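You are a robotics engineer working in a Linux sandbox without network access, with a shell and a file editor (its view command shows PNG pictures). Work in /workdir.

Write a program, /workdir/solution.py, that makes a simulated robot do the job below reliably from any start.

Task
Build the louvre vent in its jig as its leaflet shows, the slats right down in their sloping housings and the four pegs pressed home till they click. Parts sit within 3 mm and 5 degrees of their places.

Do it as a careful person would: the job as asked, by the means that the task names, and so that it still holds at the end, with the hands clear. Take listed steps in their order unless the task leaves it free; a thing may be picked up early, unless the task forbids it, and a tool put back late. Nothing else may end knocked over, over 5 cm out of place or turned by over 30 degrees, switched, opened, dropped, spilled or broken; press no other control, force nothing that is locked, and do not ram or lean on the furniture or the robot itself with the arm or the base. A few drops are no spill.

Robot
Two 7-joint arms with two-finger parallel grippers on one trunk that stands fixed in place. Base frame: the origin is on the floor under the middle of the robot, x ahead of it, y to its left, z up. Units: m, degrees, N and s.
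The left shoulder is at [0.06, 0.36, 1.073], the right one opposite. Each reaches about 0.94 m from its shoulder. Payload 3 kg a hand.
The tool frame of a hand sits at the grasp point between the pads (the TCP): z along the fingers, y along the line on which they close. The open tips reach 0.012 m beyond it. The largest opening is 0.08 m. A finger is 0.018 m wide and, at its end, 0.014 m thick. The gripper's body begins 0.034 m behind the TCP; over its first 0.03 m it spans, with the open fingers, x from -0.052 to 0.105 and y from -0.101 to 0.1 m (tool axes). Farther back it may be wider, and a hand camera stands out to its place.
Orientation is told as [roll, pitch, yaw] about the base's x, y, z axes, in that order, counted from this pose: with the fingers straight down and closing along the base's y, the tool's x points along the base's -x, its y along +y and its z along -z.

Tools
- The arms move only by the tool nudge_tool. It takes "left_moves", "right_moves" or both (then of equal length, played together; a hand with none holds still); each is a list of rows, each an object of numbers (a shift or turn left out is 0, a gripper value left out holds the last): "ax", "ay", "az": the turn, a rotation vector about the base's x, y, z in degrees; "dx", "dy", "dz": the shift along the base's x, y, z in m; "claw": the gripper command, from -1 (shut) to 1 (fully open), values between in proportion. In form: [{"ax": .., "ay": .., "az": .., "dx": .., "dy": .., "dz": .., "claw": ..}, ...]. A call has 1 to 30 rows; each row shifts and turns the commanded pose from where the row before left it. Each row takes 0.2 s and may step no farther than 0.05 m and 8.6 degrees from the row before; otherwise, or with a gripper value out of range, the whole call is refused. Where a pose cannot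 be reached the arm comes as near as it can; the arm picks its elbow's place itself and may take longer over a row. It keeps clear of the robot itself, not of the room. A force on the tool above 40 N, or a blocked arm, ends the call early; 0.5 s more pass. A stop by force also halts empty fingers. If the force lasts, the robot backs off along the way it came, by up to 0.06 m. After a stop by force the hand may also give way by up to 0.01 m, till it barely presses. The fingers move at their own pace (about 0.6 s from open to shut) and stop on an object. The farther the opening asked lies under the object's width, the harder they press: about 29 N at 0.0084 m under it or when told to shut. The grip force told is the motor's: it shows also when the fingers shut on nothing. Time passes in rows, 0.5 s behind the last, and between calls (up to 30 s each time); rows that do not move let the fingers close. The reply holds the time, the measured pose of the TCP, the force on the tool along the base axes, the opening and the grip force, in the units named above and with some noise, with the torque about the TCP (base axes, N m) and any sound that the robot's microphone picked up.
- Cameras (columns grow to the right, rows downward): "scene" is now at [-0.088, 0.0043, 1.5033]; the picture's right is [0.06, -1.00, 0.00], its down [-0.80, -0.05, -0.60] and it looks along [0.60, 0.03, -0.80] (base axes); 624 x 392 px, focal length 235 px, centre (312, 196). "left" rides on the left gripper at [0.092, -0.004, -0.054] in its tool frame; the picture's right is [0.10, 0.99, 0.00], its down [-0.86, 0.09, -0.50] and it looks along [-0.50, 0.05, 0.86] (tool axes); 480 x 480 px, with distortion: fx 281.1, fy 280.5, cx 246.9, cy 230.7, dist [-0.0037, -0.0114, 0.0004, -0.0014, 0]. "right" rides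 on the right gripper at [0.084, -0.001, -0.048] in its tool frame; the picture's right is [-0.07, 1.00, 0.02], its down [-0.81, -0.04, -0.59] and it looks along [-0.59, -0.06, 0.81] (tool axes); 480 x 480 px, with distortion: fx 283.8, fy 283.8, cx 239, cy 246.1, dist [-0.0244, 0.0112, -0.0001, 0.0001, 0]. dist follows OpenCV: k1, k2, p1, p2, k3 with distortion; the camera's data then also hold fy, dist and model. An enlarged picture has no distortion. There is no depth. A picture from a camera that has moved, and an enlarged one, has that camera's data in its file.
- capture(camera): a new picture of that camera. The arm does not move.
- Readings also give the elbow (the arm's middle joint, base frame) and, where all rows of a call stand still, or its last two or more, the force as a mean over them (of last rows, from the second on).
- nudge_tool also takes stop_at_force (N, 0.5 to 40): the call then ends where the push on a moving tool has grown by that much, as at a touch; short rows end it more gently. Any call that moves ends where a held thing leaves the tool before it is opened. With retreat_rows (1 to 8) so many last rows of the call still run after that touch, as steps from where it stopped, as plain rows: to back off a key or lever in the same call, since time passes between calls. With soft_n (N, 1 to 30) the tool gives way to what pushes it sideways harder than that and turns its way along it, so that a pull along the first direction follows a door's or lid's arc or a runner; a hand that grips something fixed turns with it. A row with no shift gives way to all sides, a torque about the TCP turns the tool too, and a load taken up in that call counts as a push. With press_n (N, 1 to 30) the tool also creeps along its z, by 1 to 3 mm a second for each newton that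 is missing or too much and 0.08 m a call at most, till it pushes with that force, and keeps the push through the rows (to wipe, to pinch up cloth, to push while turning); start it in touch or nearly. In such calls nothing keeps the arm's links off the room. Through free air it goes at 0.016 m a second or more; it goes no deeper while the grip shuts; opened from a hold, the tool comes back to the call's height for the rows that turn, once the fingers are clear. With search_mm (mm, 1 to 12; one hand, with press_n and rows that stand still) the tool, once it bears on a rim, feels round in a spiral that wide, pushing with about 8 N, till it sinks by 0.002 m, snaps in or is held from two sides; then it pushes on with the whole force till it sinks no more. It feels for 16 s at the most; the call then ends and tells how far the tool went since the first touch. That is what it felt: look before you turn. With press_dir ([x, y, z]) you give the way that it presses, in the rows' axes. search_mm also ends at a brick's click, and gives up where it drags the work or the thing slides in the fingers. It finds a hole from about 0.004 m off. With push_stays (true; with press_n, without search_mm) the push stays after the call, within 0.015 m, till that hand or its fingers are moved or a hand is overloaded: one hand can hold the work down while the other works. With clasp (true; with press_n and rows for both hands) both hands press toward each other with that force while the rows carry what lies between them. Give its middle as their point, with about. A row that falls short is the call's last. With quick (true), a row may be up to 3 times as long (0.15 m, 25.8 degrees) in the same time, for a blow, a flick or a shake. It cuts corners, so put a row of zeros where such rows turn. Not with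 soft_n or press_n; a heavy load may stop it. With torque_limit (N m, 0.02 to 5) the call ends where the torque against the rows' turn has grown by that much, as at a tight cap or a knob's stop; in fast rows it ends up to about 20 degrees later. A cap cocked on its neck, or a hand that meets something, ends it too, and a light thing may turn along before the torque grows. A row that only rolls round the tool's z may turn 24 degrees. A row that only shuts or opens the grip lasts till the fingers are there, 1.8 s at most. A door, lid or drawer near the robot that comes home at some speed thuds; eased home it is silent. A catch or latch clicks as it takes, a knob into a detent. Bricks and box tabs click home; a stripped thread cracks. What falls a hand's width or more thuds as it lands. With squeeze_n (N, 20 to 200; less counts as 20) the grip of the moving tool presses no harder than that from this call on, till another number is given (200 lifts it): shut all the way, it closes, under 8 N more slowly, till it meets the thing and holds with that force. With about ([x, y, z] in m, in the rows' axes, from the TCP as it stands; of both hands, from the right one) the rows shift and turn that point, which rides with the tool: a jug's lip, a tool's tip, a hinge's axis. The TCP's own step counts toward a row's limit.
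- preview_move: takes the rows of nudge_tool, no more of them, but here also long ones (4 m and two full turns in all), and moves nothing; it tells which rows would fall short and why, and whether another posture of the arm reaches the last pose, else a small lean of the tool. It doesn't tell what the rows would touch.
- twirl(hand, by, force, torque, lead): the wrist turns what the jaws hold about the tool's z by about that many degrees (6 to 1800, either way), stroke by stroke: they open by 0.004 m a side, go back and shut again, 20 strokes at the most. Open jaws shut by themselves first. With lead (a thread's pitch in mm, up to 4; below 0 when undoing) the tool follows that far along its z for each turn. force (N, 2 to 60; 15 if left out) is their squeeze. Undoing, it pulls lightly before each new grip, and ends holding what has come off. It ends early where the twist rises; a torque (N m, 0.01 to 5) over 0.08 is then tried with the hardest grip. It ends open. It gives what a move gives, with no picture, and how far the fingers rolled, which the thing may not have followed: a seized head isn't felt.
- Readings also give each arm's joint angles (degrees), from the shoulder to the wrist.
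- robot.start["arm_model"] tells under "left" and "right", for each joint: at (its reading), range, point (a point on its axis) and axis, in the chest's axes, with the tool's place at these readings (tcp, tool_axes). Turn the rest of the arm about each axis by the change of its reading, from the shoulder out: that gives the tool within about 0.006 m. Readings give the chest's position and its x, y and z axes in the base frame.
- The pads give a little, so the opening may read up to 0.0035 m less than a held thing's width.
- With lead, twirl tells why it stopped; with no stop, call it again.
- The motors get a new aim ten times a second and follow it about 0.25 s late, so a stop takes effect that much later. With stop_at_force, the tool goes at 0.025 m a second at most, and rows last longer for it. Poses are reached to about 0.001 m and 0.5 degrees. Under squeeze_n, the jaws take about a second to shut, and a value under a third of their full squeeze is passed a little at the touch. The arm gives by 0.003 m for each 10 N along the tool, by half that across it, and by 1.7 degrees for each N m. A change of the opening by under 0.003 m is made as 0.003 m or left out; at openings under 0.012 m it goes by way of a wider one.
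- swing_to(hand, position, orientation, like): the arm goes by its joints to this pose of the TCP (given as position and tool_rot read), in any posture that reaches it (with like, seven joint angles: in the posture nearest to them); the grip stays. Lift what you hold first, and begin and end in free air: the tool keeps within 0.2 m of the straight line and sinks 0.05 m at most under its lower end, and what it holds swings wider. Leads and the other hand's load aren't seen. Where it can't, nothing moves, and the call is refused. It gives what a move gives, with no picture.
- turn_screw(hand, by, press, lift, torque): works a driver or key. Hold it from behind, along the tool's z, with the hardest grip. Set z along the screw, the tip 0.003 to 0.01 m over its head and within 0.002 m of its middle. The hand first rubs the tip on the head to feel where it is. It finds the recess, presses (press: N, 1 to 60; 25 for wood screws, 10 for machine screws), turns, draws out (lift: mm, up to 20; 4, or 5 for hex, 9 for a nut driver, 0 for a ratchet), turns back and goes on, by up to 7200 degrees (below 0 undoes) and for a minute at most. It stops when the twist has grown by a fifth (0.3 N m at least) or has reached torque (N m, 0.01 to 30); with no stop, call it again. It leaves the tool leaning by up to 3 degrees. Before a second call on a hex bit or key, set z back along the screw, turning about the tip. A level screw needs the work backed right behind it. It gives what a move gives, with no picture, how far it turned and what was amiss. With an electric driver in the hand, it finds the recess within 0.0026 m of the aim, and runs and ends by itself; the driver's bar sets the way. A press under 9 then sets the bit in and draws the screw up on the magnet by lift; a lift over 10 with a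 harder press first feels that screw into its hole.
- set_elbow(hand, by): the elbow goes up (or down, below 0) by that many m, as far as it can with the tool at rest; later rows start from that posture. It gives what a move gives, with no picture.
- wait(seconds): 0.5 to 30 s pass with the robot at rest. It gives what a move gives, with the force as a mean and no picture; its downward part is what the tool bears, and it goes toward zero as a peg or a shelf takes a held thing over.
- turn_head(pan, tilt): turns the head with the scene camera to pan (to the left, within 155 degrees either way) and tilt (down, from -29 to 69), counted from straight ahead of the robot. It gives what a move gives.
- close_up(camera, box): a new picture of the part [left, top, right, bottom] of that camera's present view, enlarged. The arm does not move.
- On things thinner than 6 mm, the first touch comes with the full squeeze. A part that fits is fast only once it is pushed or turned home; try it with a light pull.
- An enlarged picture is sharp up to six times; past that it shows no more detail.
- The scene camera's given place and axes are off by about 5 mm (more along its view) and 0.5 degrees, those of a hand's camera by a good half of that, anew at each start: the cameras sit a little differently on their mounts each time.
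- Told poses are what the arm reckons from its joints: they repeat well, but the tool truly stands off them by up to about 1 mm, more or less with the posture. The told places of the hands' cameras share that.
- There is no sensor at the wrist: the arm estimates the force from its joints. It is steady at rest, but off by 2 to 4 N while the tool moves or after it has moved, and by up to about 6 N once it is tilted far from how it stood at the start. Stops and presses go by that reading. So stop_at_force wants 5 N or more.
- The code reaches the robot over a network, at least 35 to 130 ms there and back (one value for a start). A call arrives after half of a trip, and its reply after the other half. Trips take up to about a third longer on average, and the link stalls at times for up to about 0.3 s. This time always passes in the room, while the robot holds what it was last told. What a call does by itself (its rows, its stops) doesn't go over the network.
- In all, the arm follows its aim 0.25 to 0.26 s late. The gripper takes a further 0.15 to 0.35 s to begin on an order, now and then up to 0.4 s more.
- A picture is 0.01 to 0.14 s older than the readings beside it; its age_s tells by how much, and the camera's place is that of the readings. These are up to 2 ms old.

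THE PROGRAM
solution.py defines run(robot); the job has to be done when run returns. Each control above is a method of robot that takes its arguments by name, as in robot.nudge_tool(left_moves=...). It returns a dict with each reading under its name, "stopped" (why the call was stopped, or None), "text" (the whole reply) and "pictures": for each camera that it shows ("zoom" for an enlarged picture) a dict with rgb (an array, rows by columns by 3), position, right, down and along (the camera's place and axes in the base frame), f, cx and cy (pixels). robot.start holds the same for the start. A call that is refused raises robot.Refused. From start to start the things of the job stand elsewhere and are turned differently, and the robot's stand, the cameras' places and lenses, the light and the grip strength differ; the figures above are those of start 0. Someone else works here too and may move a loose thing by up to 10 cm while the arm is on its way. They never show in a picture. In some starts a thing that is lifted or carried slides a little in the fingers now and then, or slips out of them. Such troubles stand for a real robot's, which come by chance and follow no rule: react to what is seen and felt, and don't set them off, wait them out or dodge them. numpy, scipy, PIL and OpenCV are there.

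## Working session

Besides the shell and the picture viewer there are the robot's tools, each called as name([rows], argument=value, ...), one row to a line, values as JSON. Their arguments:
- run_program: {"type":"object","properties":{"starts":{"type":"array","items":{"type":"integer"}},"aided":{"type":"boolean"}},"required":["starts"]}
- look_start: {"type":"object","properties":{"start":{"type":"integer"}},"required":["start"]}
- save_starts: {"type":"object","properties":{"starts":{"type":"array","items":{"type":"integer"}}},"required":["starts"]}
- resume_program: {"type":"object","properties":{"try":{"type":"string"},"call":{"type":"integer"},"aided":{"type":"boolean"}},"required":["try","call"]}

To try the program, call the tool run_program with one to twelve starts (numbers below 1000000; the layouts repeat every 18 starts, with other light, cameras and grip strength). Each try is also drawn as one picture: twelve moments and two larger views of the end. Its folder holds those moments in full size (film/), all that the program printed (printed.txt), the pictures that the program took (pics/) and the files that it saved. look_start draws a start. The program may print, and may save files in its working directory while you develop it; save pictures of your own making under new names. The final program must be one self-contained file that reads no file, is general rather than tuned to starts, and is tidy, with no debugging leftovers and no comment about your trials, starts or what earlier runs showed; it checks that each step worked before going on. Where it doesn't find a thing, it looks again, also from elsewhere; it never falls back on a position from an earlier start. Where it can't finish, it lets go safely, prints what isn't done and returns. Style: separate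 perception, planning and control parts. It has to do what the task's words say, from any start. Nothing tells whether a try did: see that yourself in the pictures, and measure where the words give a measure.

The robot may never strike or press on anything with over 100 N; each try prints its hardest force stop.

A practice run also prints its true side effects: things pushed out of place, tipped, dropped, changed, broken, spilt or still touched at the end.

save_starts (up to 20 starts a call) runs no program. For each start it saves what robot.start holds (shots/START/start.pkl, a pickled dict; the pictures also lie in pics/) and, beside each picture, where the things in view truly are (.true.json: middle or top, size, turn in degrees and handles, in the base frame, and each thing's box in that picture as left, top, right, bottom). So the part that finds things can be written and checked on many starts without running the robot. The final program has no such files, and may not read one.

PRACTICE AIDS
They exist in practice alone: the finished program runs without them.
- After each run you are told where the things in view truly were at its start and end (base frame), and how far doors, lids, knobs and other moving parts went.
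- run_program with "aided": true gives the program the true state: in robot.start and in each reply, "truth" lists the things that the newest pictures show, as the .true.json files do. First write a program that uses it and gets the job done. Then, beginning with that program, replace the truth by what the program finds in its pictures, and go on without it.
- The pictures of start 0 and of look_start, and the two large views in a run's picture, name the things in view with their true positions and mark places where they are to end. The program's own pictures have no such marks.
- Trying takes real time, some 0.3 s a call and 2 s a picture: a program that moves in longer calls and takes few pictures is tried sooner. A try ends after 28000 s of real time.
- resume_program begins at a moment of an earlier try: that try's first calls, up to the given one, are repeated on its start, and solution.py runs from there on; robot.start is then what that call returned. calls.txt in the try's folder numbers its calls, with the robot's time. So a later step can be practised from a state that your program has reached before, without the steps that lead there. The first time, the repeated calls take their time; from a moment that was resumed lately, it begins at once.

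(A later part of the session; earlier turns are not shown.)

```bash
cd /workdir && cat dev/src/c_perception.py dev/src/c_scene.py
```

```text
# ======================================================================================================
# Perception
# ======================================================================================================

class View:
    """An undistorted picture with its camera; `mount` corrects the place that was told for the camera."""

    BINS = 8

    def __init__(self, picture, mount=np.eye(4)):
        axes = Rotation.from_matrix(np.transpose([picture['right'], picture['down'], picture['along']]))
        self.told = frame(axes.as_matrix(), picture['position'])
        self.pose = self.told @ mount
        self.f, self.centre = picture['f'], np.array([picture['cx'], picture['cy']]) - 0.5
        self.image = cv2.GaussianBlur(np.asarray(picture['rgb'], np.float32), (0, 0), 0.7)
        self.size = np.array(self.image.shape[1::-1])

    @classmethod
    def joined(cls, pictures, mount):
        """One view from enlarged tiles of a camera at rest."""
        first = pictures[0]
        height, width = first['rgb'].shape[:2]
        centres = np.array([(p['cx'], p['cy']) for p in pictures])
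        cx, cy = centres.max(0)
        size = np.ceil(np.ptp(centres, axis=0)).astype(int) + (width, height)
        canvas = np.zeros((size[1], size[0], 3), np.uint8)
        for tile in pictures:
            move = np.array([[1, 0, cx - tile['cx']], [0, 1, cy - tile['cy']]])
            cv2.warpAffine(np.ascontiguousarray(tile['rgb']), move, tuple(size), canvas,
                           cv2.INTER_LINEAR, cv2.BORDER_TRANSPARENT)
        return cls({**first, 'rgb': canvas, 'cx': cx, 'cy': cy}, mount)

    @property
    def eye(self):
        return self.pose[:3, 3]

    def project(self, points):
        local = (points - self.eye) @ self.pose[:3, :3]
        return self.centre + self.f * local[..., :2] / np.maximum(local[..., 2:], 1e-3)

    def contains(self, pixels, border=0):
        return ((pixels >= border) & (pixels <= self.size - 1 - border)).all(-1)

    def sample(self, layer, points):
        """The values of a layer of the picture at points of the room; nan where they are out of view."""
        pixels = self.project(points)
        nearest = np.clip(np.rint(pixels), 0, self.size - 1).astype(int)
        return np.where(self.contains(pixels), layer[nearest[..., 1], nearest[..., 0]], np.nan)

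    def pixel_size(self, point):
        return np.linalg.norm(point - self.eye) / self.f

    @cached_property
    def greenness(self):
        smooth = cv2.GaussianBlur(self.image, (0, 0), 1.0) + 8
        return np.log(smooth[..., 1] / smooth[..., 0])

    @cached_property
    def gradient(self):
        """Strength and direction of the colour gradient."""
        dx, dy = (cv2.Sobel(self.image, cv2.CV_32F, *order, scale=1 / 8) for order in ((1, 0), (0, 1)))
        xx, yy, xy = (np.einsum('ijk,ijk->ij', a, b) for a, b in ((dx, dx), (dy, dy), (dx, dy)))
        return np.sqrt(np.hypot(xx - yy, 2 * xy)), np.arctan2(2 * xy, xx - yy) / 2

    @cached_property
    def grain(self):
        """The gradient that noise and texture alone give."""
        strength = self.gradient[0][::3, ::3]
        return max(0.35, float(np.percentile(strength[strength > 0], 35)))

    @cached_property
    def edge_distance(self):
        """For each direction, the distance in pixels to the nearest edge that runs that way."""
        strength, direction = self.gradient
        level = np.minimum(strength / self.grain, 300) * 100
        edges = cv2.Canny((level * np.cos(direction)).astype(np.int16), (level * np.sin(direction)).astype(np.int16),
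                          350, 650, L2gradient=True) > 0
        rows, columns = np.nonzero(edges)
        running = (direction[rows, columns] / np.pi + 0.5) * self.BINS
        layers = np.ones((self.BINS,) + edges.shape, np.uint8)
        for spill in (-0.3, 0.3):
            layers[np.rint(running + spill).astype(int) % self.BINS, rows, columns] = 0
        return np.stack([cv2.distanceTransform(layer, cv2.DIST_L2, 3) for layer in layers])

    def edges_across(self, pixels, normals, reach):
        """Looks along each normal: the offsets of the gradient's peaks, and how clear they are (0 for no peak)."""
        steps = np.arange(-reach - 1, reach + 1.01, 0.5)
        along = normals[:, ::-1] * (1, -1)
        profile = 0
        for aside in (-1.6, -0.8, 0, 0.8, 1.6):
            grid = ((pixels + along * aside)[:, None] + normals[:, None] * steps[:, None]).astype(np.float32)
            profile = profile + cv2.remap(self.image, grid, None, cv2.INTER_CUBIC, None, cv2.BORDER_REPLICATE) / 5
        slope = np.linalg.norm(profile[:, 2:] - profile[:, :-2], axis=2) / self.grain
        before, here, after = slope[:, :-2], slope[:, 1:-1], slope[:, 2:]
        offsets = steps[2:-2] + 0.25 * np.clip((before - after) / (before - 2 * here + after - 1e-6), -1, 1)
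        return offsets, (here > before) * (here >= after) * np.clip((here - 2) / 4, 0, 1)


@dataclass
class Sighting:
    """A shape fitted to a view: `score` is the share of its edges that were found where they belong."""
    shape: Shape
    pose: np.ndarray
    score: float = 0.0
    shown: np.ndarray = ()


def best_of(sightings):
    return max(sightings, key=lambda seen: seen.score)


def doubt(x, y, z, tilt, spin):
    """How far a pose may be off: three shifts in mm, its tilt and its turn about z in degrees."""
    return np.r_[np.multiply((x, y, z), MM), np.radians((tilt, tilt, spin))]


def shown_edges(view, shape, pose, cover):
    """Indices of the edge points that the view should show, with the boxes of `cover` in the way."""
    eye = apply(inverse(pose), view.eye)
    end_on = np.abs(dot(shape.directions, unit(eye - shape.points))) > 0.96
    shown = np.flatnonzero(shape.facing(eye) & ~end_on & view.contains(view.project(apply(pose, shape.points)), 4))
    shown = shown[~shape.core.hide(shape.points[shown], eye)]
    return shown[~cover.hide(apply(pose, shape.points[shown]), view.eye)]


def rough_scores(view, shape, chosen, poses, tolerance):
    """For many poses: how near the chosen edge points come to edges of the picture, from 0 to 1."""
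    points, directions = shape.points[chosen].T.astype(np.float32), shape.directions[chosen].T.astype(np.float32)
    scores = []
    for batch in np.array_split(inverse(view.pose) @ poses, len(poses) // 1000 + 1):
        axes, origins = batch[:, :3, :3].astype(np.float32), batch[:, :3, 3:].astype(np.float32)
        x, y, depth = (axes @ points + origins).transpose(1, 0, 2)
        dx, dy, dz = (axes @ directions).transpose(1, 0, 2)
        x, y = x / depth, y / depth
        running = np.rint(np.arctan2(dy - y * dz, dx - x * dz) * (View.BINS / np.pi)).astype(int) % View.BINS
        column, row = (np.clip(v * view.f + (view.centre[i] + 0.5), 0, view.size[i] - 1).astype(int)
                       for i, v in enumerate((x, y)))
        near = np.maximum(0, 1 - view.edge_distance[running, row, column] * np.abs(depth) / (view.f * tolerance))
        facing = shape.facing(-(axes * origins).sum(1), chosen)
        scores.append((near * facing).sum(1) / (facing.sum(1) + 2))
    return np.concatenate(scores)


def thinned(indices, count):
    return indices[np.unique(np.linspace(0, len(indices) - 1, count).astype(int))]


def edge_misfit(view, shape, pose, shown, width):
    """Per edge point: pixels to the picture's edge, weight of that match, and pixels gained per m of its motion."""
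    local = apply(inverse(view.pose) @ pose, shape.points[shown])
    directions = shape.directions[shown] @ (pose[:3, :3].T @ view.pose[:3, :3])
    rays = local[:, :2] / local[:, 2:]
    normals = unit(directions[:, :2] - rays * directions[:, 2:])[:, ::-1] * (1, -1)
    offsets, clarity = view.edges_across(rays * view.f + view.centre, normals, np.ceil(width))
    quality = clarity * np.maximum(0, 1 - (offsets / width) ** 2) ** 2
    best = np.arange(len(shown)), quality.argmax(1)
    gain = np.column_stack([normals, -dot(normals, rays)]) * view.f / local[:, 2:]
    return offsets[best], quality[best], gain @ view.pose[:3, :3].T


def motion_gain(gain, points, about):
    """Pixels gained per unit of a twist in the frame `about`."""
    gain = gain @ about[:3, :3]
    return np.hstack([gain, np.cross(apply(inverse(about), points), gain)])


def locate(view, shape, guess, doubts, cover=Boxes(), about=None, tolerance=0.7 * MM):
    """Fits a shape near a guessed pose. The doubts count in the frame `about` (upright at the guess, if left out)."""
    about = shift(guess[:3, 3]) if about is None else about
    carried = inverse(about) @ guess
    shown = shown_edges(view, shape, guess, cover)
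    if len(shown) < 8:
        return Sighting(shape, guess)
    pixel = view.pixel_size(apply(guess, shape.points[shown].mean(0)))
    lever = np.linalg.norm(apply(carried, shape.points[shown])[:, :2], axis=1).mean()
    state, spread = np.zeros(6), 2 * doubts[[0, 1, 5]] * (1, 1, lever)
    while spread.max() > 2 * pixel:
        step = max(spread.max() / 5, pixel)
        grid = np.stack(np.meshgrid(*(np.arange(-n, n + 1) * step for n in np.rint(spread / step))), -1)
        grid = grid.reshape(-1, 3) / (1, 1, lever) + state[[0, 1, 5]]
        scores = rough_scores(view, shape, thinned(shown, 90), about @ planar(grid) @ carried, 1.2 * step + 1.5 * pixel)
        state[[0, 1, 5]] = grid[np.argmax(scores - 0.004 * ((grid / doubts[[0, 1, 5]]) ** 2).sum(1))]
        spread = np.minimum(spread, 1.5 * step)
    for width in (5, 4, 3, 2.2, 1.6, 1.6):
        pose = about @ twist(state) @ carried
        shown = shown_edges(view, shape, pose, cover) if width in (5, 2.2) else shown
        if len(shown) < 8:
            return Sighting(shape, guess)
        width = max(width, tolerance / pixel)
        misfit, weight, gain = edge_misfit(view, shape, pose, shown, width)
        rows = motion_gain(gain, apply(pose, shape.points[shown]), about @ shift(state[:3])) * doubts
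        weighted = rows.T * weight / (0.4 * width) ** 2
        state += doubts * np.linalg.solve(weighted @ rows + np.eye(6), weighted @ misfit - state / doubts)
    return Sighting(shape, about @ twist(state) @ carried, weight.sum() / (len(shown) + 3), shown)


def distinct(poses, scores, count, gap, period):
    """Indices of the best poses that differ from one another."""
    order, chosen = np.argsort(-scores)[:3000], []
    while len(order) and len(chosen) < count:
        best = poses[order[0]]
        chosen.append(order[0])
        alike = (np.einsum('ijk,jk->i', poses[order, :3, :3], best[:3, :3]) - 1) / 2
        order = order[(np.linalg.norm(poses[order, :3, 3] - best[:3, 3], axis=1) > gap)
                      | ((alike if period == 360 else np.abs(alike)) < 0.9)]
    return chosen


def search(view, shape, rest, spots, step, green, count, doubts, cover=Boxes()):
    """Tries a resting shape at spots of the bench, turned every way, where the picture is less green than `green`."""
    middles, sizes = shape.solid.poses[:, :3, 3], shape.solid.halves
    longest = np.eye(3)[shape.half.argmax()]
    spine = np.vstack([middles + k * longest * sizes for k in (0, -0.8, 0.8, -0.4, 0.4)])
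    spots = spots[view.sample(view.greenness, spots + rest[:3, 3]) < green]
    poses = []
    for degrees in np.arange(0, shape.period, np.degrees(1.3 * step / shape.half.max())):
        turned = turn(Z, degrees) @ rest
        wooden = view.sample(view.greenness, spots[:, None] + apply(turned, thinned(spine, 10))) < green
        poses.append(shifted(turned, spots[wooden.mean(1) > 0.75]))
    poses = np.concatenate(poses)
    if not len(poses):
        return []
    edges = np.arange(len(shape.points))
    if (shape.kinds[:, 1] == 2).all():
        edges = thinned(edges[(shape.normals @ rest[2, :3]).max(1) > -0.1], 110)
    scores = rough_scores(view, shape, edges, poses, step + 1.5 * view.pixel_size(spots.mean(0)))
    return [locate(view, shape, poses[i], doubts, cover) for i in distinct(poses, scores, count, 2.2 * step, shape.period)]


def calibrate(views, jig, scale, doubts, mount_doubts):
    """Fits the jig's pose and scale (seven doubts) and the camera's mount to views of one camera.

    Returns the pose, the scale, the mount and the middling score of the views.
    """
    sigma = np.r_[doubts, mount_doubts, np.tile(doubt(0.35, 0.35, 0.35, 0.05, 0.05), len(views))]
    state, owns = np.zeros(len(sigma)), [slice(13 + 6 * i, 19 + 6 * i) for i in range(len(views))]
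    for slack, heights in ((6, range(-20, 21, 5)), (4, (-4, 0, 4)), (2, (0,)), (1, (0,))):
        shape, pose = jig_shape(scale * (1 + state[6])), jig @ twist(state[:6])
        matrix, pull, sightings = np.eye(len(sigma)), -state / sigma, []
        for view, own in zip(views, owns):
            view.pose = view.told @ twist(state[7:13] + state[own])
            spread = doubt(slack * 1.5, slack * 1.5, slack, slack / 12, slack / 5)
            sightings.append(best_of(locate(view, shape, shift(Z * h * MM) @ pose, spread) for h in heights))
        for view, own, seen in zip(views, owns, sightings):
            if seen.score < max(0.35, best_of(sightings).score - 0.17):
                continue
            misfit, weight, gain = edge_misfit(view, shape, seen.pose, seen.shown, 2.0)
            points = apply(pose, shape.points[seen.shown])
            misfit += dot(gain, apply(seen.pose, shape.points[seen.shown]) - points)
            rows = np.zeros((len(points), len(sigma)))
            rows[:, :6], rows[:, 6] = motion_gain(gain, points, pose), dot(gain, points - pose[:3, 3])
            rows[:, 7:13] = rows[:, own] = -motion_gain(gain, points, view.pose)
            weighted = (rows * sigma).T * weight / 0.7 ** 2
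            matrix, pull = matrix + weighted @ (rows * sigma), pull + weighted @ misfit
        state += sigma * np.linalg.solve(matrix, pull)
    return jig @ twist(state[:6]), scale * (1 + state[6]), twist(state[7:13]), np.median([s.score for s in sightings])


@dataclass(eq=False)
class Thing:
    shape: Shape
    pose: np.ndarray

    @property
    def solid(self):
        return self.shape.solid.moved(self.pose)


@dataclass(eq=False)
class Seat:
    """A part's place in the jig's frame. It comes in against `way`, and meets its mates `depth` before the end."""
    name: str
    shape: Shape
    pose: np.ndarray
    way: np.ndarray
    depth: float
    open_side: np.ndarray
    mates: tuple = ()
    thing: Thing = None
    done: bool = False

    def twins(self):
        """The poses of the part that are as good as one another, as turns in its own frame."""
        if self.shape.name == 'peg':
            return [turn(Z, degrees) for degrees in range(0, 360, 30)]
        return [turn(Z, degrees) for degrees in range(0, 360, self.shape.period)]

    def misfit(self, pose):
        """How far a part at this pose stands out of the seat, and how far beside it: its worst corner, a peg's tip."""
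        off = inverse(self.pose) @ pose
        if self.shape.name == 'peg':
            corners = [-Z * self.shape.half]
        else:
            corners = Boxes(np.eye(4), self.shape.half).corners()[0]
            off = min((off @ twin for twin in self.twins()), key=lambda p: angle(p, np.eye(4)))
        moves = (apply(off, corners) - corners) @ self.pose[:3, :3].T
        out = moves @ self.way
        return float(np.abs(out).max()), float(np.linalg.norm(moves - np.outer(out, self.way), axis=1).max())


def vent_seats(scale):
    """The seats, in the leaflet's steps: stiles, slats, rails, pegs."""
    u = scale * MM
    slat, rail, peg = slat_shape(scale), rail_shape(scale), peg_shape(scale)
    slope = turn(X, SLOPE)
    sides, ends = (('left', -1), ('right', 1)), (('back', 1), ('front', -1))

    def at(x, y, z):
        return shift(np.array((x, y, BOARD + z)) * u)

    stiles = [Seat(f'{side} stile', stile_shape(f'{side} stile', scale, -x), at(x * STILE_X, 0, 20), Z, 10 * u, X * x)
              for side, x in sides]
    slats = [Seat(f'slat {k + 1}', slat, at(0, k * HOUSING_PITCH - 49.5, 23) @ slope, slope[:3, 2], 44 * u,
                  slope[:3, 1], stiles) for k in (3, 2, 1, 0)]
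    rails = [Seat(f'{end} rail', rail, at(0, y * RAIL_Y, 20), Z, 20 * u, Y * y, stiles) for end, y in ends]
    pegs = [Seat(f'{end} {side} peg', peg, at(x * STILE_X, y * RAIL_Y, 29), Z, 36 * u, X * 0, [under])
            for (end, y), under in zip(ends, rails) for side, x in sides[::-1]]
    return [stiles, *([seat] for seat in slats), rails, pegs]


class Bench:
    """What is known of the bench: the jig, its seats, the loose parts and whatever else is in the way."""

    SURE, LIKELY, FAINT = 0.8, 0.68, 0.5

    def __init__(self, jig, scale):
        self.fixtures, self.loose, self.mistaken = {}, [], []
        self.clutter, self.relief = Boxes(), np.nan
        self.set_jig(jig, scale)

    def set_jig(self, pose, scale):
        self.jig, self.scale = Thing(jig_shape(scale), pose), scale
        self.steps = vent_seats(scale)
        self.seats = sum(self.steps, [])

    def parts_for(self, seats):
        return [thing for thing in self.loose if any(thing.shape is seat.shape for seat in seats)]

    def bears(self, shape, poses):
        """For each pose, whether a part there is well within the bench's top."""
        local = inverse(self.jig.pose) @ poses
        corners = shape.solid.grown(0.01).corners().reshape(-1, 3) @ local[:, :3, :3].transpose(0, 2, 1)
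        return BENCH_TOP.distance_to((corners + local[:, None, :3, 3]) * (1, 1, 0)).max(1) < MM

    def placed(self):
        return [seat.thing for seat in self.seats if seat.thing]

    def open_seats(self):
        """What is left to do of the first step that isn't done."""
        return next(filter(None, ([seat for seat in step if not seat.done] for step in self.steps)), [])

    def things(self, without=()):
        return [t for t in (self.jig, *self.fixtures.values(), *self.loose, *self.placed()) if t not in without]

    def solids(self, without=()):
        return sum((thing.solid for thing in self.things(without)), Boxes())

    def cover(self, without=()):
        return sum((thing.shape.core.moved(thing.pose) for thing in self.things(without)), Boxes())

    def tall(self):
        leaflet = self.fixtures.get('leaflet')
        return BENCH_BACK.moved(self.jig.pose) + TRUNK + (leaflet.solid if leaflet else Boxes())

    def obstacles(self, without=()):
        return self.solids(without) + self.clutter + self.tall()

    def grid(self, step, far=0.38):
        """Points on the bench within the arms' range, in the jig's frame."""
        return np.stack(np.meshgrid(np.arange(-0.32, far, step), np.arange(-0.23, 0.24, step), 0.0), -1)[:, :, 0]

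    def missing(self):
        """How many parts of each shape haven't been found."""
        wanted = Counter(seat.shape for seat in self.seats if not seat.thing)
        return wanted - Counter(thing.shape for thing in self.loose)

    def green_limit(self, view):
        """The greenness that tells the bench's top from wood in this picture."""
        return np.nanpercentile(view.sample(view.greenness, apply(self.jig.pose, self.grid(0.01))), 85) - 0.09

    def find_leaflet(self, view):
        """Fits the leaflet; if it isn't made out, a long one is taken to stand right behind the jig."""
        guess = self.jig.pose @ shift(Y * (self.jig.shape.half[1] + 6 * MM))
        seen = max((locate(view, leaflet_shape(half), guess, doubt(22, 7, 0.5, 0.4, 1.5), about=guess)
                    for half in range(188, 228, 3)), key=lambda s: s.score)
        if seen.score < 0.55:
            seen = Sighting(leaflet_shape(235), guess @ shift(-6 * MM * Y))
        self.fixtures['leaflet'] = Thing(seen.shape, seen.pose)

    def check(self, view, thing, hand=Boxes(), slack=4):
        """Looks for a loose thing where it was."""
        shape, guesses, cover = thing.shape, [thing.pose], self.cover([thing]) + hand
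        drops = [(self.jig.pose @ rest - thing.pose)[2, 3] for rest in shape.rests]
        if np.abs(drops).min() < 2.5 * MM:
            guesses = [shift(Z * drop) @ thing.pose for drop in drops]
        doubts = doubt(slack, slack, 0.5, 0.3, slack * 0.04 / shape.half.max())
        usual, *others = (locate(view, shape, guess, doubts, cover) for guess in guesses)
        return best_of([usual] + [seen for seen in others if seen.score > usual.score + 0.03])

    def in_seat(self, seat, view, hand):
        """Looks for a part in its seat, at any depth."""
        home, cover, found = self.jig.pose @ seat.pose, hand + self.cover([seat.thing]), []
        up = shift(Z * seat.shape.half[2])
        for out in np.arange(0, seat.depth, 2 * MM):
            foot, leans = home @ shift(Z * out) @ inverse(up), [np.eye(4)]
            if seat.shape.name == 'peg' and out > 12 * MM:
                leans += [turn(turn(Z, degrees)[:3, 0], 6) for degrees in range(0, 360, 60)]
            found += [locate(view, seat.shape, foot @ lean @ up, doubt(0.6, 0.6, 1, 2, 0.5), cover, foot) for lean in leans]
        return best_of([Sighting(seat.shape, home)]
                       + [seen for seen in found if seat.misfit(inverse(self.jig.pose) @ seen.pose)[1] < 3 * MM])

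    def take_in(self, view, hand=Boxes(), tipped=False):
        """Forgets loose parts that are gone from their places, and searches the view for all that are missing."""
        for thing in list(self.loose):
            seen = self.check(view, thing, hand)
            if seen.score > self.LIKELY:
                thing.pose = seen.pose
            elif seen.score < self.FAINT and len(seen.shown) > 20 and view.pixel_size(thing.pose[:3, 3]) < 1.2 * MM:
                self.loose.remove(thing)
        for seat in self.open_seats():
            if not seat.thing and self.missing()[seat.shape]:
                seen = self.in_seat(seat, view, hand)
                seat.thing = Thing(seen.shape, seen.pose) if seen.score > self.SURE else None
        shapes = list(self.missing()) + ([] if 'block' in self.fixtures else [block_shape(self.scale)])
        for group in ([s for s in shapes if s.name != 'peg'], [s for s in shapes if s.name == 'peg']):
            found = [seen for shape in group for seen in self.candidates(view, shape, hand, tipped)]
            self.accept([seen for seen in found if seen.score > self.SURE])
            again = [self.check(view, Thing(seen.shape, seen.pose), hand, 1) for seen in found
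                     if seen.score > 0.5 and self.has_room_for(seen)]
            self.accept([seen for seen in again if seen.score > self.LIKELY])

    def candidates(self, view, shape, hand, tipped):
        step, count = {'peg': (3 * MM, 24), 'slat': (4 * MM, 20)}.get(shape.name, (5 * MM, 10))
        cover, green = self.cover() + hand, self.green_limit(view)
        spots = apply(self.jig.pose, self.grid(step).reshape(-1, 3))
        spots = spots[view.contains(view.project(spots))]
        spots[self.jig.solid.distance_to(spots + Z * MM) < 0, 2] += BOARD * shape.unit
        found = []
        for rest in shape.rests[:1] + shape.odd_rests * tipped:
            free = spots[view.sample(view.greenness, spots + rest[:3, 3]) < green]
            free = free[~cover.hide(free + rest[:3, 3], view.eye)]
            found += search(view, shape, rest, free, step, green, count, doubt(3, 3, 0.7, 0.3, 3), cover)
        if shape.name == 'peg' and 'block' in self.fixtures:
            holes = [self.fixtures['block'].pose @ shift((X * x + Z * 8) * shape.unit) for x in BLOCK_HOLES]
            found += [locate(view, shape, hole, doubt(1, 1, 1.5, 1, 1), cover) for hole in holes]
        return found

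    def has_room_for(self, seen):
        """Whether one more of its kind is wanted, and nothing else is where it was seen."""
        wanted = 'block' not in self.fixtures if seen.shape.name == 'block' else self.missing()[seen.shape]
        misled = sum(wrong.shape is seen.shape and distance(seen.pose, wrong.pose) < 0.01 for wrong in self.mistaken)
        holders = [self.fixtures.get('block')] if seen.shape.name == 'peg' and seen.pose[2, 2] > 0.9 else []
        return wanted and misled < 2 and seen.shape.solid.gaps(seen.pose, self.solids(holders))[0] > -3 * MM

    def accept(self, sightings):
        for seen in sorted(sightings, key=lambda s: -s.score):
            if not self.has_room_for(seen):
                continue
            if seen.shape.name == 'block':
                self.fixtures['block'] = Thing(seen.shape, seen.pose)
            else:
                self.loose.append(Thing(seen.shape, seen.pose))

    def map_clutter(self, view, hand=Boxes(), anew=False):
        """Boxes round whatever else stands beyond the jig (the slats' rack, another kit). Each view pares them down."""
        step = 6 * MM
        cells = self.grid(step, 0.46)
        (x, y, _), points, green = cells.transpose(2, 0, 1), apply(self.jig.pose, cells), self.green_limit(view)
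        known = sum((t.solid.grown((12 if t.shape.name == 'block' else 3) * MM) for t in self.things()), hand)
        ground = view.sample(view.greenness, points)
        ground[known.hide(points.reshape(-1, 3) + Z * MM, view.eye).reshape(x.shape)] = np.nan
        filled = binary_opening((ground < green) & (x > 0.11) & (y < 0.12), np.ones((2, 2)))
        ceiling = np.where(x < 0.31, 0.018, np.where(x < 0.38, 0.042, 0.056))
        heights = ground * 0
        for level in np.arange(0.004, 0.05, 0.008):
            heights[filled & ~(view.sample(view.greenness, points + Z * level) > green)] = level + 0.012
        self.relief = np.fmin(np.minimum(heights, ceiling), np.nan if anew else self.relief)
        spans = []
        for row, levels in zip(cells.transpose(1, 0, 2), np.nan_to_num(self.relief).T):
            for height, run in itertools.groupby(zip(levels, row), key=lambda cell: cell[0]):
                run = [cell for _, cell in run]
                if height:
                    spans.append((run[0] - (X + Y) * step / 2, run[-1] + (X + Y) * step / 2 + Z * height))
        self.clutter = Boxes.spanning(*spans).moved(self.jig.pose) if spans else Boxes()

    def anchor(self, view, cover, without=()):
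        """Sets a hand camera's view right by the jig and the parts in it. Returns where the arm takes the room to be."""
        home = inverse(self.jig.pose)
        members = [self.jig] + [thing for thing in self.placed() if thing not in without]
        whole = joined_shape([(thing.shape, home @ thing.pose) for thing in members])
        seen = locate(view, whole, self.jig.pose, doubt(1.2, 1.2, 1.0, 0.15, 0.15),
                      cover + self.cover([*members, *without]), about=shift(view.eye))
        if seen.score < 0.35:
            return np.eye(4)
        drift = seen.pose @ home
        view.pose = inverse(drift) @ view.pose
        return drift

    def play_of(self, seat, view, cover):
        """Measures the seat's mates again, and returns the shift that their play gives the seat."""
        shifts = []
        for mate in seat.mates:
            seen = locate(view, mate.shape, mate.thing.pose, doubt(0.4, 0.4, 0.2, 0.1, 0.2),
                          cover + self.cover([mate.thing]))
            if seen.score > 0.5:
                mate.thing.pose = seen.pose
            shifts.append((mate.thing.pose - self.jig.pose @ mate.pose)[:3, 3])
        return shift(np.mean(shifts, 0) * (1, 1, 0)) if shifts else np.eye(4)


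def find_jig(view, height):
    """Likely poses of the jig on a bench of about this height, best first."""
    spots = np.stack(np.meshgrid(np.arange(0.3, 0.9, 0.01), np.arange(-0.6, 0.6, 0.01), height), -1).reshape(-1, 3)
    green = np.nanpercentile(view.sample(view.greenness, spots), 93) - 0.12
    found = [seen for scale in (0.97, 1.03)
             for seen in search(view, jig_shape(scale), np.eye(4), spots, 0.01, green, 5, doubt(6, 6, 0.1, 0.001, 3))]
    poses = np.reshape([seen.pose @ turn(Z, 180 * (seen.pose[0, 0] < 0)) for seen in found], (-1, 4, 4))
    return poses[distinct(poses, np.array([seen.score for seen in found]), 3, 0.03, 180)]
```

```bash
cd /workdir && cat dev/src/e_planning.py
```

```text
@dataclass(eq=False)
class Grip:
    """The tool's pose in a part's frame. Only a firm grip will do for bringing the part into its seat."""
    pose: np.ndarray
    width: float
    cost: float = 0.0
    firm: bool = True
    askew: 'Grip' = None        # how the fingers come down, if the part isn't square to them till they shut

    @property
    def approach(self):
        return self.askew or self

    def centred(self, held):
        """A part's pose in the tool frame, once the pads have squared it up between them."""
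        closing, middle = (held @ self.pose)[:3, 1], (held @ self.pose)[:3, 3]
        return twist(np.r_[0, 0, 0, np.cross(closing, Y)]) @ shift(-Y * middle[1]) @ held


@dataclass(eq=False)
class Landing:
    """Where a part is let go: in a seat, `rise` short of its end, or on a free spot of the bench."""
    pose: np.ndarray
    way: np.ndarray
    cost: float = 0.0
    rise: float = 0.0
    seat: Seat = None

    @property
    def hover(self):
        """How far before the end of its way the part is first held."""
        return max(self.seat.depth + 25 * MM, 50 * MM) if self.seat else HOVER


@dataclass(eq=False)
class Move:
    """One part taken from where it is to a landing, with the arm's postures over both places."""
    cost: float
    arm: 'Arm'
    thing: Thing
    grip: Grip
    landing: Landing
    over_part: np.ndarray
    over_landing: np.ndarray


HOVER = 0.07            # over a part, for the last look at it
PRESS_HOVER = 0.045     # before a part that is to be pressed home
EASE = 4.5 * MM         # the least opening over a part's width
WIDE = 0.08


def cheapest(moves):
    return min(filter(None, moves), key=lambda move: move.cost, default=None)


def downward(closing, pitch):
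    """A tool that points down and closes along this line; a pitch above zero lifts its camera."""
    x = unit(np.cross(closing, -Z))
    return frame(np.column_stack([x, closing, np.cross(x, closing)])) @ turn(Y, pitch)


def grips_at(thing, closing, spot, lowest, width, pitches, cost, firm, skew=None, span=None):
    """Grips over a spot with the fingertips at height `lowest`. Turned by `skew`, the fingers straddle `span`."""
    grips = []
    for flip, pitch in itertools.product((1, -1), pitches):
        square = downward(closing * flip, pitch)
        tool = square if skew is None else skew @ square
        under = np.abs(tool[2, :3]) @ (9 * MM, width / 2, TIP - 3 * MM)
        pads = inverse(thing.pose) @ shift(spot * (1, 1, 0) + Z * (lowest + under))
        held, first = (pads @ turned @ shift(-3 * MM * Z) for turned in (square, tool))
        lean = (pitch / (90 if thing.shape.name == 'peg' and firm else 35)) ** 2
        grips.append(Grip(held, width, cost + lean, firm, None if skew is None else Grip(first, span)))
    return grips


def peg_grips(peg, cramped):
    """A peg is taken by its head; where it lies cramped, also askew, by its shank or between its ends."""
    u, axes, middle = peg.shape.unit, peg.pose[:3, :3].T, peg.pose[:3, 3]
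    head = middle + axes[2] * 17.5 * u
    if abs(axes[2, 2]) > 0.7:
        top, width = (head, 14 * u) if axes[2, 2] > 0 else (2 * middle - head, 8 * u)
        for degrees in range(0, 180, 15):
            yield from grips_at(peg, turn(Z, degrees)[:3, 1] @ axes, top, top[2] - 5 * u, width, (-20, 0, 20, 40), 0, True)
        return
    across, lowest = unit(np.cross(axes[2], Z)), head[2] - 7.6 * u + 1.3 * MM
    for over in (0, 4):
        yield from grips_at(peg, across, head + axes[2] * over * MM, lowest, 14 * u, (-15, 0, 15, 30, 42), over / 4, True)
    if not cramped:
        return
    for place, yaw in itertools.product((23, 17.5, -1, -11), (0, -16, 16, -32, 32)):
        cosine, sine = np.abs(turn(Z, yaw)[:2, 0])
        width, span = (14 * u, 14 * u * (cosine + sine)) if place > 11 else (8 * u, (8 * u + 18 * MM * sine) / cosine)
        yield from grips_at(peg, across, middle + axes[2] * place * u, lowest - 0.7 * MM, width, range(-24, 37, 12),
                            1 + abs(place - 15) / 20 + (yaw / 20) ** 2, False, turn(Z, yaw), span)
    for at_tip, at_head in itertools.product((-5, 0, 5), (-10, -5, 0, 5, 10)):
        closing = unit(np.cross(Z, across) * 50 + across * (at_head - at_tip))
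        yield from grips_at(peg, closing, middle + across * (at_tip + at_head) / 2 * MM, lowest - MM, 50 * u,
                            (-24, -12, 0, 12, 24), 2 + (at_tip / 5) ** 2 + (at_head / 10) ** 2, False)


def bar_grips(bar, cramped):
    """A stile, rail or slat is taken by its sides; where it stands cramped, also with the hand leaning over."""
    shape, axes, middle = bar.shape, bar.pose[:3, :3].T, bar.pose[:3, 3]
    along, half = axes[shape.half.argmax()], shape.half.max()
    thick = np.abs(axes[:, 2]) @ shape.half - abs(along[2]) * half
    places = [(k * 11 * shape.unit, abs(k) <= 4) for k in range(-5, 6)]
    if 'stile' not in shape.name:
        places += [(end * (half + over * MM), False) for end in (1, -1) for over in (-6, 0, 4)]
    ways = [(depth, 0, 0.4 * rank) for rank, depth in enumerate({'slat': (15, 11), 'rail': (18, 10)}.get(shape.name, [20]))]
    ways += [(10, roll, 1.5 + abs(roll) / 6) for roll in (-13, -7, 7, 13) if cramped]
    for axis in np.flatnonzero((np.abs(axes[:, 2]) < 0.7) & (shape.half < 0.03)):
        for (offset, firm), (depth, roll, cost) in itertools.product(places, ways):
            spot, width = middle + along * offset, 2 * shape.half[axis]
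            yield from grips_at(bar, axes[axis], spot, spot[2] + max(thick - depth * MM, 1.3 * MM - thick), width,
                                (-24, -12, 0, 12, 24, 36), cost + (offset / 0.05) ** 2, firm,
                                turn(along, roll), width + abs(roll) / 5 * MM)


def grips_for(thing, cramped=False):
    """Ways to take a part as it lies."""
    return list((peg_grips if thing.shape.name == 'peg' else bar_grips)(thing, cramped))


def touches_for(thing):
    """Ways to set the shut fingertips on top of a lying part: flat, or leaning and with their lower edge."""
    shape, axes, middle = thing.shape, thing.pose[:3, :3].T, thing.pose[:3, 3]
    along, touches = axes[shape.half.argmax()], []
    spots = [(middle + Z * (np.abs(axes[:, 2]) @ shape.half) + along * offset, 0) for offset in (-0.04, 0, 0.04)]
    if shape.name == 'peg':
        spots = [(middle + (along * place + Z * radius) * shape.unit, cost)
                 for place, radius, cost in ((17.5, 7, 0), (0, 4, 0.7), (-11, 4, 1))]
    for (spot, cost), degrees, pitch, aside in itertools.product(spots, range(0, 360, 30), range(-24, 49, 12), (-1, 0, 1)):
        tool = shift(spot) @ downward(turn(Z, heading(along) + degrees)[:3, 0], pitch)
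        contact = (-np.sign(tool[2, 0]) * 9, aside * 7, 0) if pitch else (aside * 5, 0, 0)
        tool = tool @ shift(-np.multiply(contact, MM) - Z * TIP)
        touches.append(Grip(inverse(thing.pose) @ tool, 0.0, cost + (pitch / 40) ** 2 + abs(aside) / 2, False))
    return touches


def landings_in(seat, jig):
    """Ways to leave a part in its seat. Where the hand has no room, the part goes the last of the way by itself."""
    ways = {'slat': [(0, rise) for rise in (3, 8, 13, 18, 23)], 'peg': [(0, 18), (0, 24)],
            'rail': [(0, 0), (0, 5), (0, 9), (0, 13), (0, 16), (1.5, 16), (3, 16), (4, 17), (6, 17)]}
    landings = []
    for lean, rise in ways.get(seat.shape.name, [(0, 0)]):
        pivot = seat.pose[:3, 3] + (Z * 20 - seat.open_side * 11) * seat.shape.unit
        leaning = shift(pivot) @ turn(np.cross(seat.open_side, Z), lean) @ shift(-pivot)
        pose = jig @ leaning @ shift(seat.way * rise * seat.shape.unit) @ seat.pose
        landings += [Landing(pose @ twin, jig[:3, :3] @ seat.way, rise / 25 + (lean / 3.3) ** 2,
                             rise * seat.shape.unit, seat)
                     for twin in seat.twins()]
    return landings


class Planner:
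    """Chooses arms, grips, postures and paths. It moves nothing."""

    def __init__(self, bench, arms):
        self.bench, self.arms = bench, arms

    def other(self, arm):
        return self.arms[1 - self.arms.index(arm)]

    def tall(self, arm):
        """What the arm's links can meet: the tall things, and the other arm in its parking place."""
        other = self.other(arm)
        poses, centres, radii = other.kinematics.forward(other.parking)
        links = Boxes(shifted(np.eye(4), centres[0]), np.outer(radii, (0.85, 0.85, 0.85)))
        return self.bench.tall() + links + Boxes(poses[0] @ shift((0.03, 0, -0.06)), (0.09, 0.1, 0.075))

    def link_gaps(self, arm, joints, tall):
        _, centres, radii = arm.kinematics.forward(joints)
        over_bench = centres[..., 2] - self.bench.jig.pose[2, 3] - 0.05
        return (np.minimum(tall.distance_to(centres), over_bench) - radii).min(1)

    def postures(self, arm, poses, like=None):
        """The best posture for each tool pose, and its cost (infinite where there is none)."""
        costs, best = np.full(len(poses), np.inf), np.zeros((len(poses), 7))
        index, joints = arm.kinematics.solutions(poses, 5 if len(poses) > 5 else 1.5)
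        strain = arm.kinematics.strain(joints) + (0 if like is None else (((joints - like) / 25) ** 2).sum(1))
        order = np.lexsort((strain, index))
        index, joints, strain, tall = index[order], joints[order], strain[order], self.tall(arm)
        rank = np.arange(len(index)) - np.searchsorted(index, index)
        for batch in (rank == 0, (rank % 2 == 1) & (rank < 40)):
            tried = np.flatnonzero(batch & (strain < costs[index]) & ((strain < 9) | (like is not None)))
            gaps = self.link_gaps(arm, joints[tried], tall)
            total = strain[tried] + np.where(gaps > 0.008, 2 * np.maximum(0, 1 - gaps / 0.05) ** 2, np.inf)
            np.minimum.at(costs, index[tried], total)
            winners = tried[total == costs[index[tried]]]
            best[index[winners]] = joints[winners]
        return costs, best

    def hand_gaps(self, hand, poses, way, obstacles):
        """The hand's least gap to the obstacles as it comes to each pose against `way`; below zero it can't."""
        lowest = (hand.corners().reshape(-1, 3) @ poses[:, 2, :3].T).min(0) + poses[:, 2, 3]
        gaps = np.where(lowest > self.bench.jig.pose[2, 3] - 2 * MM, 6 * MM, -1.0)
        for back in (0, 0.012, 0.026, 0.045, 0.07):
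            free = np.flatnonzero(gaps > -MM)
            if len(free):
                moved = shift(way * back) @ poses[free]
                gaps[free] = np.minimum(gaps[free], hand.gaps(moved, obstacles, 6 * MM))
        return gaps + MM

    def access(self, arm, poses, openings, way, obstacles):
        """The cost of bringing the hand to each pose, and the posture there."""
        costs, joints = np.full(len(poses), np.inf), np.zeros((len(poses), 7))
        gaps, openings = np.zeros(len(poses)), np.broadcast_to(openings, len(poses))
        for opening in np.unique(openings):
            same = openings == opening
            gaps[same] = self.hand_gaps(arm.hand(opening), poses[same], way, obstacles)
        free = gaps > 0
        if free.any():
            costs[free], joints[free] = self.postures(arm, poses[free])
        return costs + 4 * (1 - gaps / (7 * MM)) ** 2, joints

    def grip_costs(self, arm, grips, places, way, obstacles):
        """`access` for every place of a part (rows) with every grip (columns)."""
        poses = (np.reshape(places, (-1, 1, 4, 4)) @ np.reshape([g.pose for g in grips], (-1, 4, 4))).reshape(-1, 4, 4)
        openings = np.tile([g.width + EASE for g in grips], len(places))
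        costs, joints = self.access(arm, poses, openings, way, obstacles.near(places[0][:3, 3], 0.24))
        return costs.reshape(len(places), len(grips)), joints.reshape(len(places), len(grips), 7)

    def backed_off(self, arm, joints, vector):
        """The nearest posture with the tool shifted, or None."""
        costs, found = self.postures(arm, shift(vector) @ arm.kinematics.forward(joints)[0], joints)
        return found[0] if np.isfinite(costs[0]) and np.abs(found[0] - joints).max() < 45 else None

    def takings(self, thing, obstacles):
        """For each arm, the best grips with which it can take the part: (arm, grips, costs, postures)."""
        for cramped in (False, True):
            grips, result = grips_for(thing, cramped), []
            for arm in self.arms:
                (costs,), (joints,) = self.grip_costs(arm, [g.approach for g in grips], [thing.pose], Z, obstacles)
                costs = costs + [g.cost for g in grips] + (0 if arm.at_work else 0.3) + arm.handicap
                chosen = [i for i in np.argsort(costs)[:70] if np.isfinite(costs[i])]
                if chosen:
                    result.append((arm, [grips[i] for i in chosen], costs[chosen], joints[chosen]))
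            if any(costs[0] < 3 for _, _, costs, _ in result):
                break
        return result

    def best_move(self, thing, takings, landings, obstacles):
        """The cheapest move of a part to one of the landings, which all come in the same way; or None."""
        best, way = None, landings[0].way
        for arm, grips, take_costs, take_joints in takings:
            costs, joints = self.grip_costs(arm, grips, [landing.pose for landing in landings], way, obstacles)
            costs += take_costs + np.abs(joints - take_joints).max(2) / 400 + [[landing.cost] for landing in landings]
            if landings[0].seat:
                costs[:, [not arm.can_guide(thing.shape, grip) for grip in grips]] = np.inf
            for flat in np.argsort(costs, axis=None)[:8]:
                row, column = divmod(flat, len(grips))
                if costs[row, column] >= (best.cost if best else np.inf):
                    break
                landing = landings[row]
                over_part = self.backed_off(arm, take_joints[column], Z * HOVER)
                over_landing = self.backed_off(arm, joints[row, column], way * (landing.hover - landing.rise))
                if over_part is not None and over_landing is not None:
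                    best = Move(costs[row, column], arm, thing, grips[column], landing, over_part, over_landing)
        return best

    def free_spots(self, thing, obstacles):
        """Groups of poses in which the part can be put down, a group for each spot, roomy and near ones first."""
        shape, jig, groups = thing.shape, self.bench.jig.pose, []
        rest = shape.rests[0] if shape.name == 'peg' else shift(Z * shape.half[2])
        spots = np.array(list(itertools.product(np.arange(-0.28, 0.27, 0.02), np.arange(-0.19, 0.08, 0.02))))
        if shape.name == 'peg':
            spots = spots[(spots[:, 0] > -0.25) & (spots[:, 1] > -0.18)]
        poses = jig @ planar(np.array([(x, y, k * np.pi / 4) for x, y in spots for k in range(8)])) @ rest
        gaps = shape.solid.gaps(poses, obstacles + thing.solid, 0.04)
        room = (gaps * (gaps > 0.014) * self.bench.bears(shape, poses)).reshape(-1, 8) / 0.04
        away = np.linalg.norm(poses[::8, :3, 3] - thing.pose[:3, 3], axis=1)
        merit = np.where(room.any(1), room.max(1) + room.mean(1) - 2 * away, -np.inf)
        while len(groups) < 10 and np.isfinite(merit.max()):
            best = merit.argmax()
            groups.append(poses.reshape(-1, 8, 4, 4)[best, room[best] > 0])
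            merit[np.linalg.norm(spots - spots[best], axis=1) < 0.05] = -np.inf
        return groups

    def move_for_new_grip(self, thing, takings, seat, obstacles):
        """The cheapest move to a free spot from which the part can then be brought into the seat; or None."""
        groups, landings = self.free_spots(thing, obstacles), landings_in(seat, self.bench.jig.pose)
        if not groups or not takings:
            return None
        onward = []
        for arm in self.arms:
            grips = [grip for grip in grips_for(Thing(thing.shape, groups[0][0])) if arm.can_guide(thing.shape, grip)]
            costs, _ = self.grip_costs(arm, grips, [landing.pose for landing in landings], landings[0].way, obstacles)
            costs = (costs + [[landing.cost] for landing in landings]).min(0) + [g.cost for g in grips]
            chosen = np.argsort(costs)[:8]
            onward.append((arm, [grips[i] for i in chosen], costs[chosen]))
        takings, moves = [(arm, *(column[:16] for column in rest)) for arm, *rest in takings], []
        for poses in groups:
            later = np.min([(self.grip_costs(arm, chosen, poses, Z, obstacles)[0] + costs).min(1)
                            for arm, chosen, costs in onward], axis=0)
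            move = self.best_move(thing, takings, [Landing(pose, Z, cost) for pose, cost in zip(poses, later)], obstacles)
            moves += [move] if move else []
            if len(moves) == 4:
                break
        return cheapest(moves)

    def is_clear(self, seat, without):
        """Whether no loose part lies in the way into the seat."""
        path = self.bench.jig.pose @ shifted(seat.pose, np.outer(np.arange(6) * 0.01, seat.way))
        loose = sum((thing.solid for thing in self.bench.loose if thing not in without), Boxes())
        return seat.shape.solid.gaps(path, loose).min() > 3.5 * MM

    def move_toward(self, seats, ignored=()):
        """The best next move for one of the seats, as if the ignored things weren't there; or None."""
        moves, tried = [], []
        for thing in self.bench.loose:
            fitting = [seat for seat in seats if seat.shape is thing.shape and self.is_clear(seat, [thing, *ignored])]
            if fitting and thing not in ignored:
                obstacles = self.bench.obstacles([thing, *ignored])
                takings = self.takings(thing, obstacles)
                tried.append((thing, takings, fitting[0], obstacles))
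                moves.append(self.best_move(thing, takings, landings_in(fitting[0], self.bench.jig.pose), obstacles))
        if not any(move and move.cost < 7 for move in moves):
            moves += [self.move_for_new_grip(*case) for case in tried]
        return cheapest(moves)

    def move_on(self, move, held, seat=None):
        """A move for a part as it is held now: into the seat or, without one, to a free spot; or None."""
        takings = [(move.arm, [Grip(inverse(held), move.grip.width)], np.zeros(1), move.arm.joints[None])]
        if not seat:
            return self.move_aside(move.thing, takings)
        return self.best_move(move.thing, takings, landings_in(seat, self.bench.jig.pose), self.bench.obstacles())

    def move_aside(self, thing, takings=None):
        """The cheapest move of a part to a free spot; or None."""
        obstacles = self.bench.obstacles([thing])
        takings = self.takings(thing, obstacles) if takings is None else takings
        moves = [self.best_move(thing, takings, [Landing(pose, Z) for pose in poses], obstacles)
                 for poses in self.free_spots(thing, obstacles)[:6]]
        return cheapest(moves)

    def drag(self, thing):
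        """A move without a grip: the fingertips draw the part lengthwise to where it can be taken. Or None."""
        obstacles, touches, options = self.bench.obstacles([thing]), touches_for(thing), []
        along = thing.pose[:3, thing.shape.half.argmax()]

        def taking_cost(pose):
            return min((costs[0] for _, _, costs, _ in self.takings(Thing(thing.shape, pose), obstacles)), default=np.inf)

        worthwhile = taking_cost(thing.pose) - 1
        for sign in (1, -1) if abs(along[2]) < 0.3 else ():
            path = shifted(thing.pose, np.outer(np.arange(12) * 0.01 * sign, unit(along * (1, 1, 0))))
            gaps = thing.shape.solid.gaps(shift(Z * 3 * MM) @ path, obstacles)
            free = (gaps > min(gaps[0] - 2 * MM, 2 * MM)) & self.bench.bears(thing.shape, path)
            path = path[:1 + np.cumprod(free[1:]).sum()]
            later = np.full(len(path), np.inf)
            for k in range(len(path) - 1, 0, -2):
                later[k] = taking_cost(path[k]) + k / 5
            for arm in self.arms:
                costs, joints = self.grip_costs(arm, touches, path, Z, obstacles)
                costs = np.maximum.accumulate(costs) + [touch.cost for touch in touches] + later[:, None]
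                k, i = np.unravel_index(costs.argmin(), costs.shape)
                over = self.backed_off(arm, joints[0, i], Z * HOVER) if costs[k, i] < worthwhile else None
                if over is not None:
                    options.append(Move(costs[k, i], arm, thing, touches[i], Landing(path[k], Z), over, over))
        return cheapest(options)

    def make_room(self, seats, bound):
        """A move that clears another part off, if the seats can then be served for less than `bound`; or None."""
        wanted = self.bench.parts_for(seats)
        places = [t.pose for t in wanted] + [self.bench.jig.pose @ seat.pose for seat in seats]
        for thing in sorted(self.bench.loose, key=lambda t: min(distance(t.pose, place) for place in places))[:8]:
            then = thing not in wanted and self.move_toward(seats, [thing])
            aside = then and then.cost < bound and (self.move_aside(thing) or self.drag(thing))
            if aside:
                return aside
        return None

    def next_move(self, seats):
        """A move toward one of the seats or, where there is no good one, a move that makes way for it; or None."""
        move = self.move_toward(seats)
        if not move:
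            return self.make_room(seats, np.inf) or cheapest(map(self.drag, self.bench.parts_for(seats)))
        return (move.cost > 10 and self.make_room(seats, move.cost - 3)) or (move.cost > 6 and self.drag(move.thing)) or move

    def opening_for(self, arm, pose, width, way, obstacles):
        """The widest useful opening for which the fingers have room at this pose."""
        gaps = {extra: self.hand_gaps(arm.hand(width + extra), pose[None], way, obstacles)[0]
                for extra in (14 * MM, 10 * MM, 7 * MM, EASE)}
        return width + next(extra for extra, gap in gaps.items() if gap >= min(gaps[EASE], 3 * MM) - 0.1 * MM)

    def pressing(self, seat):
        """Where shut fingertips press a part home: (arm, tool pose when it is home, posture before the press)."""
        home, way = self.bench.jig.pose @ seat.pose, self.bench.jig.pose[:3, :3] @ seat.way
        top = home @ shift(Z * seat.shape.half[2]) @ turn(X, 180)
        leans = [(0, X)] + [(degrees, axis) for degrees in (-12, 12) for axis in (X, Y)]
        cases = list(itertools.product(range(0, 360, 15 if seat.shape.name == 'peg' else 90), leans))
        poses = np.array([top @ turn(Z, about) @ turn(axis, lean) @ shift(-Z * TIP) for about, (lean, axis) in cases])
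        options = []
        for arm in self.arms:
            costs, joints = self.access(arm, poses, 0.0, way, self.bench.obstacles([seat.thing]))
            costs += [abs(lean) / 6 + (0 if arm.at_work else 2) + arm.handicap for _, (lean, _) in cases]
            options += [(costs[i], arm, poses[i], joints[i]) for i in np.argsort(costs)[:4] if np.isfinite(costs[i])]
        for _, arm, pose, joints in sorted(options, key=lambda option: option[0]):
            before = self.backed_off(arm, joints, way * PRESS_HOVER)
            if before is not None:
                return arm, pose, before
        raise Setback(f'no hand can press the {seat.name}')

    def viewpoint(self, arm, target, reach, headings, pitches):
        """The easiest posture that aims the hand's camera at a point from `reach` away: (cost, posture)."""
        poses = []
        for degrees, pitch in itertools.product(headings, pitches):
            tool = downward((self.bench.jig.pose @ turn(Z, degrees))[:3, 1], pitch)
            poses.append(shift(target - apply(tool @ arm.camera, Z * reach)) @ tool)
        costs, joints = self.access(arm, np.array(poses), WIDE, Z * 0, self.bench.obstacles().grown(0.02))
        return costs.min() + arm.handicap, joints[costs.argmin()]

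    def parking(self, arm):
        """A posture high up at the arm's own side, out of the head camera's view, with a free way to the work."""
        side, tall = np.sign(arm.kinematics.shoulder[1]), self.bench.tall()
        places = np.array([(x, side * y, 1.24) for y in np.arange(0.08, 0.39, 0.05) for x in (0.4, 0.46, 0.52)])
        costs, joints = self.access(arm, shifted(downward(Y, 0), places), WIDE, Z * 0, tall.grown(0.04))
        _, (at_work,) = self.postures(arm, shifted(downward(Y, 0), [self.bench.jig.pose[:3, 3] + (0, -0.1, 0.2)]))
        costs += [5 * (self.link_gaps(arm, np.linspace(posture, at_work, 15), tall).min() < 0.02) for posture in joints]
        costs -= 12 * np.abs(places[:, 1])
        return joints[costs.argmin()] if np.isfinite(costs.min()) else arm.joints

    def route(self, arm, goal, load):
        """Postures through which the arm can swing to the goal; `load` is the hand and what it holds."""
        top = BENCH_TOP.moved(self.bench.jig.pose)
        tall = self.tall(arm)
        obstacles = self.bench.solids() + self.bench.clutter + top + tall

        def room(joints):
            poses = arm.kinematics.forward(joints)[0]
            gaps = load.gaps(poses, obstacles, 0.012).min(), self.link_gaps(arm, joints, tall).min(initial=0.015)
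            return poses[:, :3, 3], np.array(gaps)

        def free(start, end):
            points, gaps = room(np.linspace(start, end, int(np.abs(end - start).max() / 1.5) + 2))
            stray = np.linalg.norm(points - np.linspace(points[0], points[-1], len(points)), axis=1).max()
            return (gaps >= margins).all() and stray < 0.17 and points[:, 2].min() > points[[0, -1], 2].min() - 0.04

        start = arm.joints
        ends, margins = room(np.array([start, goal]))
        margins -= 2 * MM
        if free(start, goal):
            return [goal]
        halfway = (start + goal) / 2
        bulge = ends.mean(0) - arm.kinematics.forward(halfway)[0][0, :3, 3]
        for up, out in ((0.02, 0), (0.05, 0), (0.03, 0.06), (0.1, 0), (0.08, 0.1), (0.16, 0.04), (0.24, 0.1)):
            away = Z * up - self.bench.jig.pose[:3, 1] * out
            first, last = (self.backed_off(arm, joints, away) for joints in (start, goal))
            middle = self.backed_off(arm, halfway, bulge + away)
            for stops in ([middle], [first], [last], [first, last], [first, middle, last]):
                path = [start, *stops, goal]
                if all(stop is not None for stop in stops) and all(map(free, path, path[1:])):
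                    return path[1:]
        path = random_path(start, goal, arm.kinematics.limits + (8, -8), free)
        if not path:
            arm.handicap += 3
            raise Setback(f'the {arm.side} arm finds no free way')
        return path


def random_path(start, goal, limits, free):
    """Grows trees of free swings from both ends till they meet. Returns the postures after the start, or None."""
    trees, chance = ([[start]], [[goal]]), np.random.default_rng(0)

    def nearest(tree, posture):
        return sorted(tree, key=lambda path: np.linalg.norm((path[-1] - posture) * (3, 3, 3, 3, 2, 2, 1)))

    for attempt in range(3000):
        grown, other = trees[attempt % 2], trees[1 - attempt % 2]
        stop = start + (goal - start) * chance.random(7) + chance.normal(0, 5 + attempt / 100, 7)
        branch = nearest(grown, stop)[0]
        stop = np.clip(stop + (branch[-1] - stop) * chance.choice((0, 0.5, 0.75)), *limits.T)
        if not (free(stop, stop) and free(branch[-1], stop)):
            continue
        grown.append(branch + [stop])
        ending = next((path for path in nearest(other, stop)[:2] if free(stop, path[-1])), None)
        if ending:
            rest, path = (grown[-1] + ending[::-1])[::-1 if attempt % 2 else 1], []
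            while len(rest) > 1:
                rest = rest[next((k for k in range(len(rest) - 1, 1, -1) if free(rest[0], rest[k])), 1):]
                path.append(rest[0])
            return path
    return None
```

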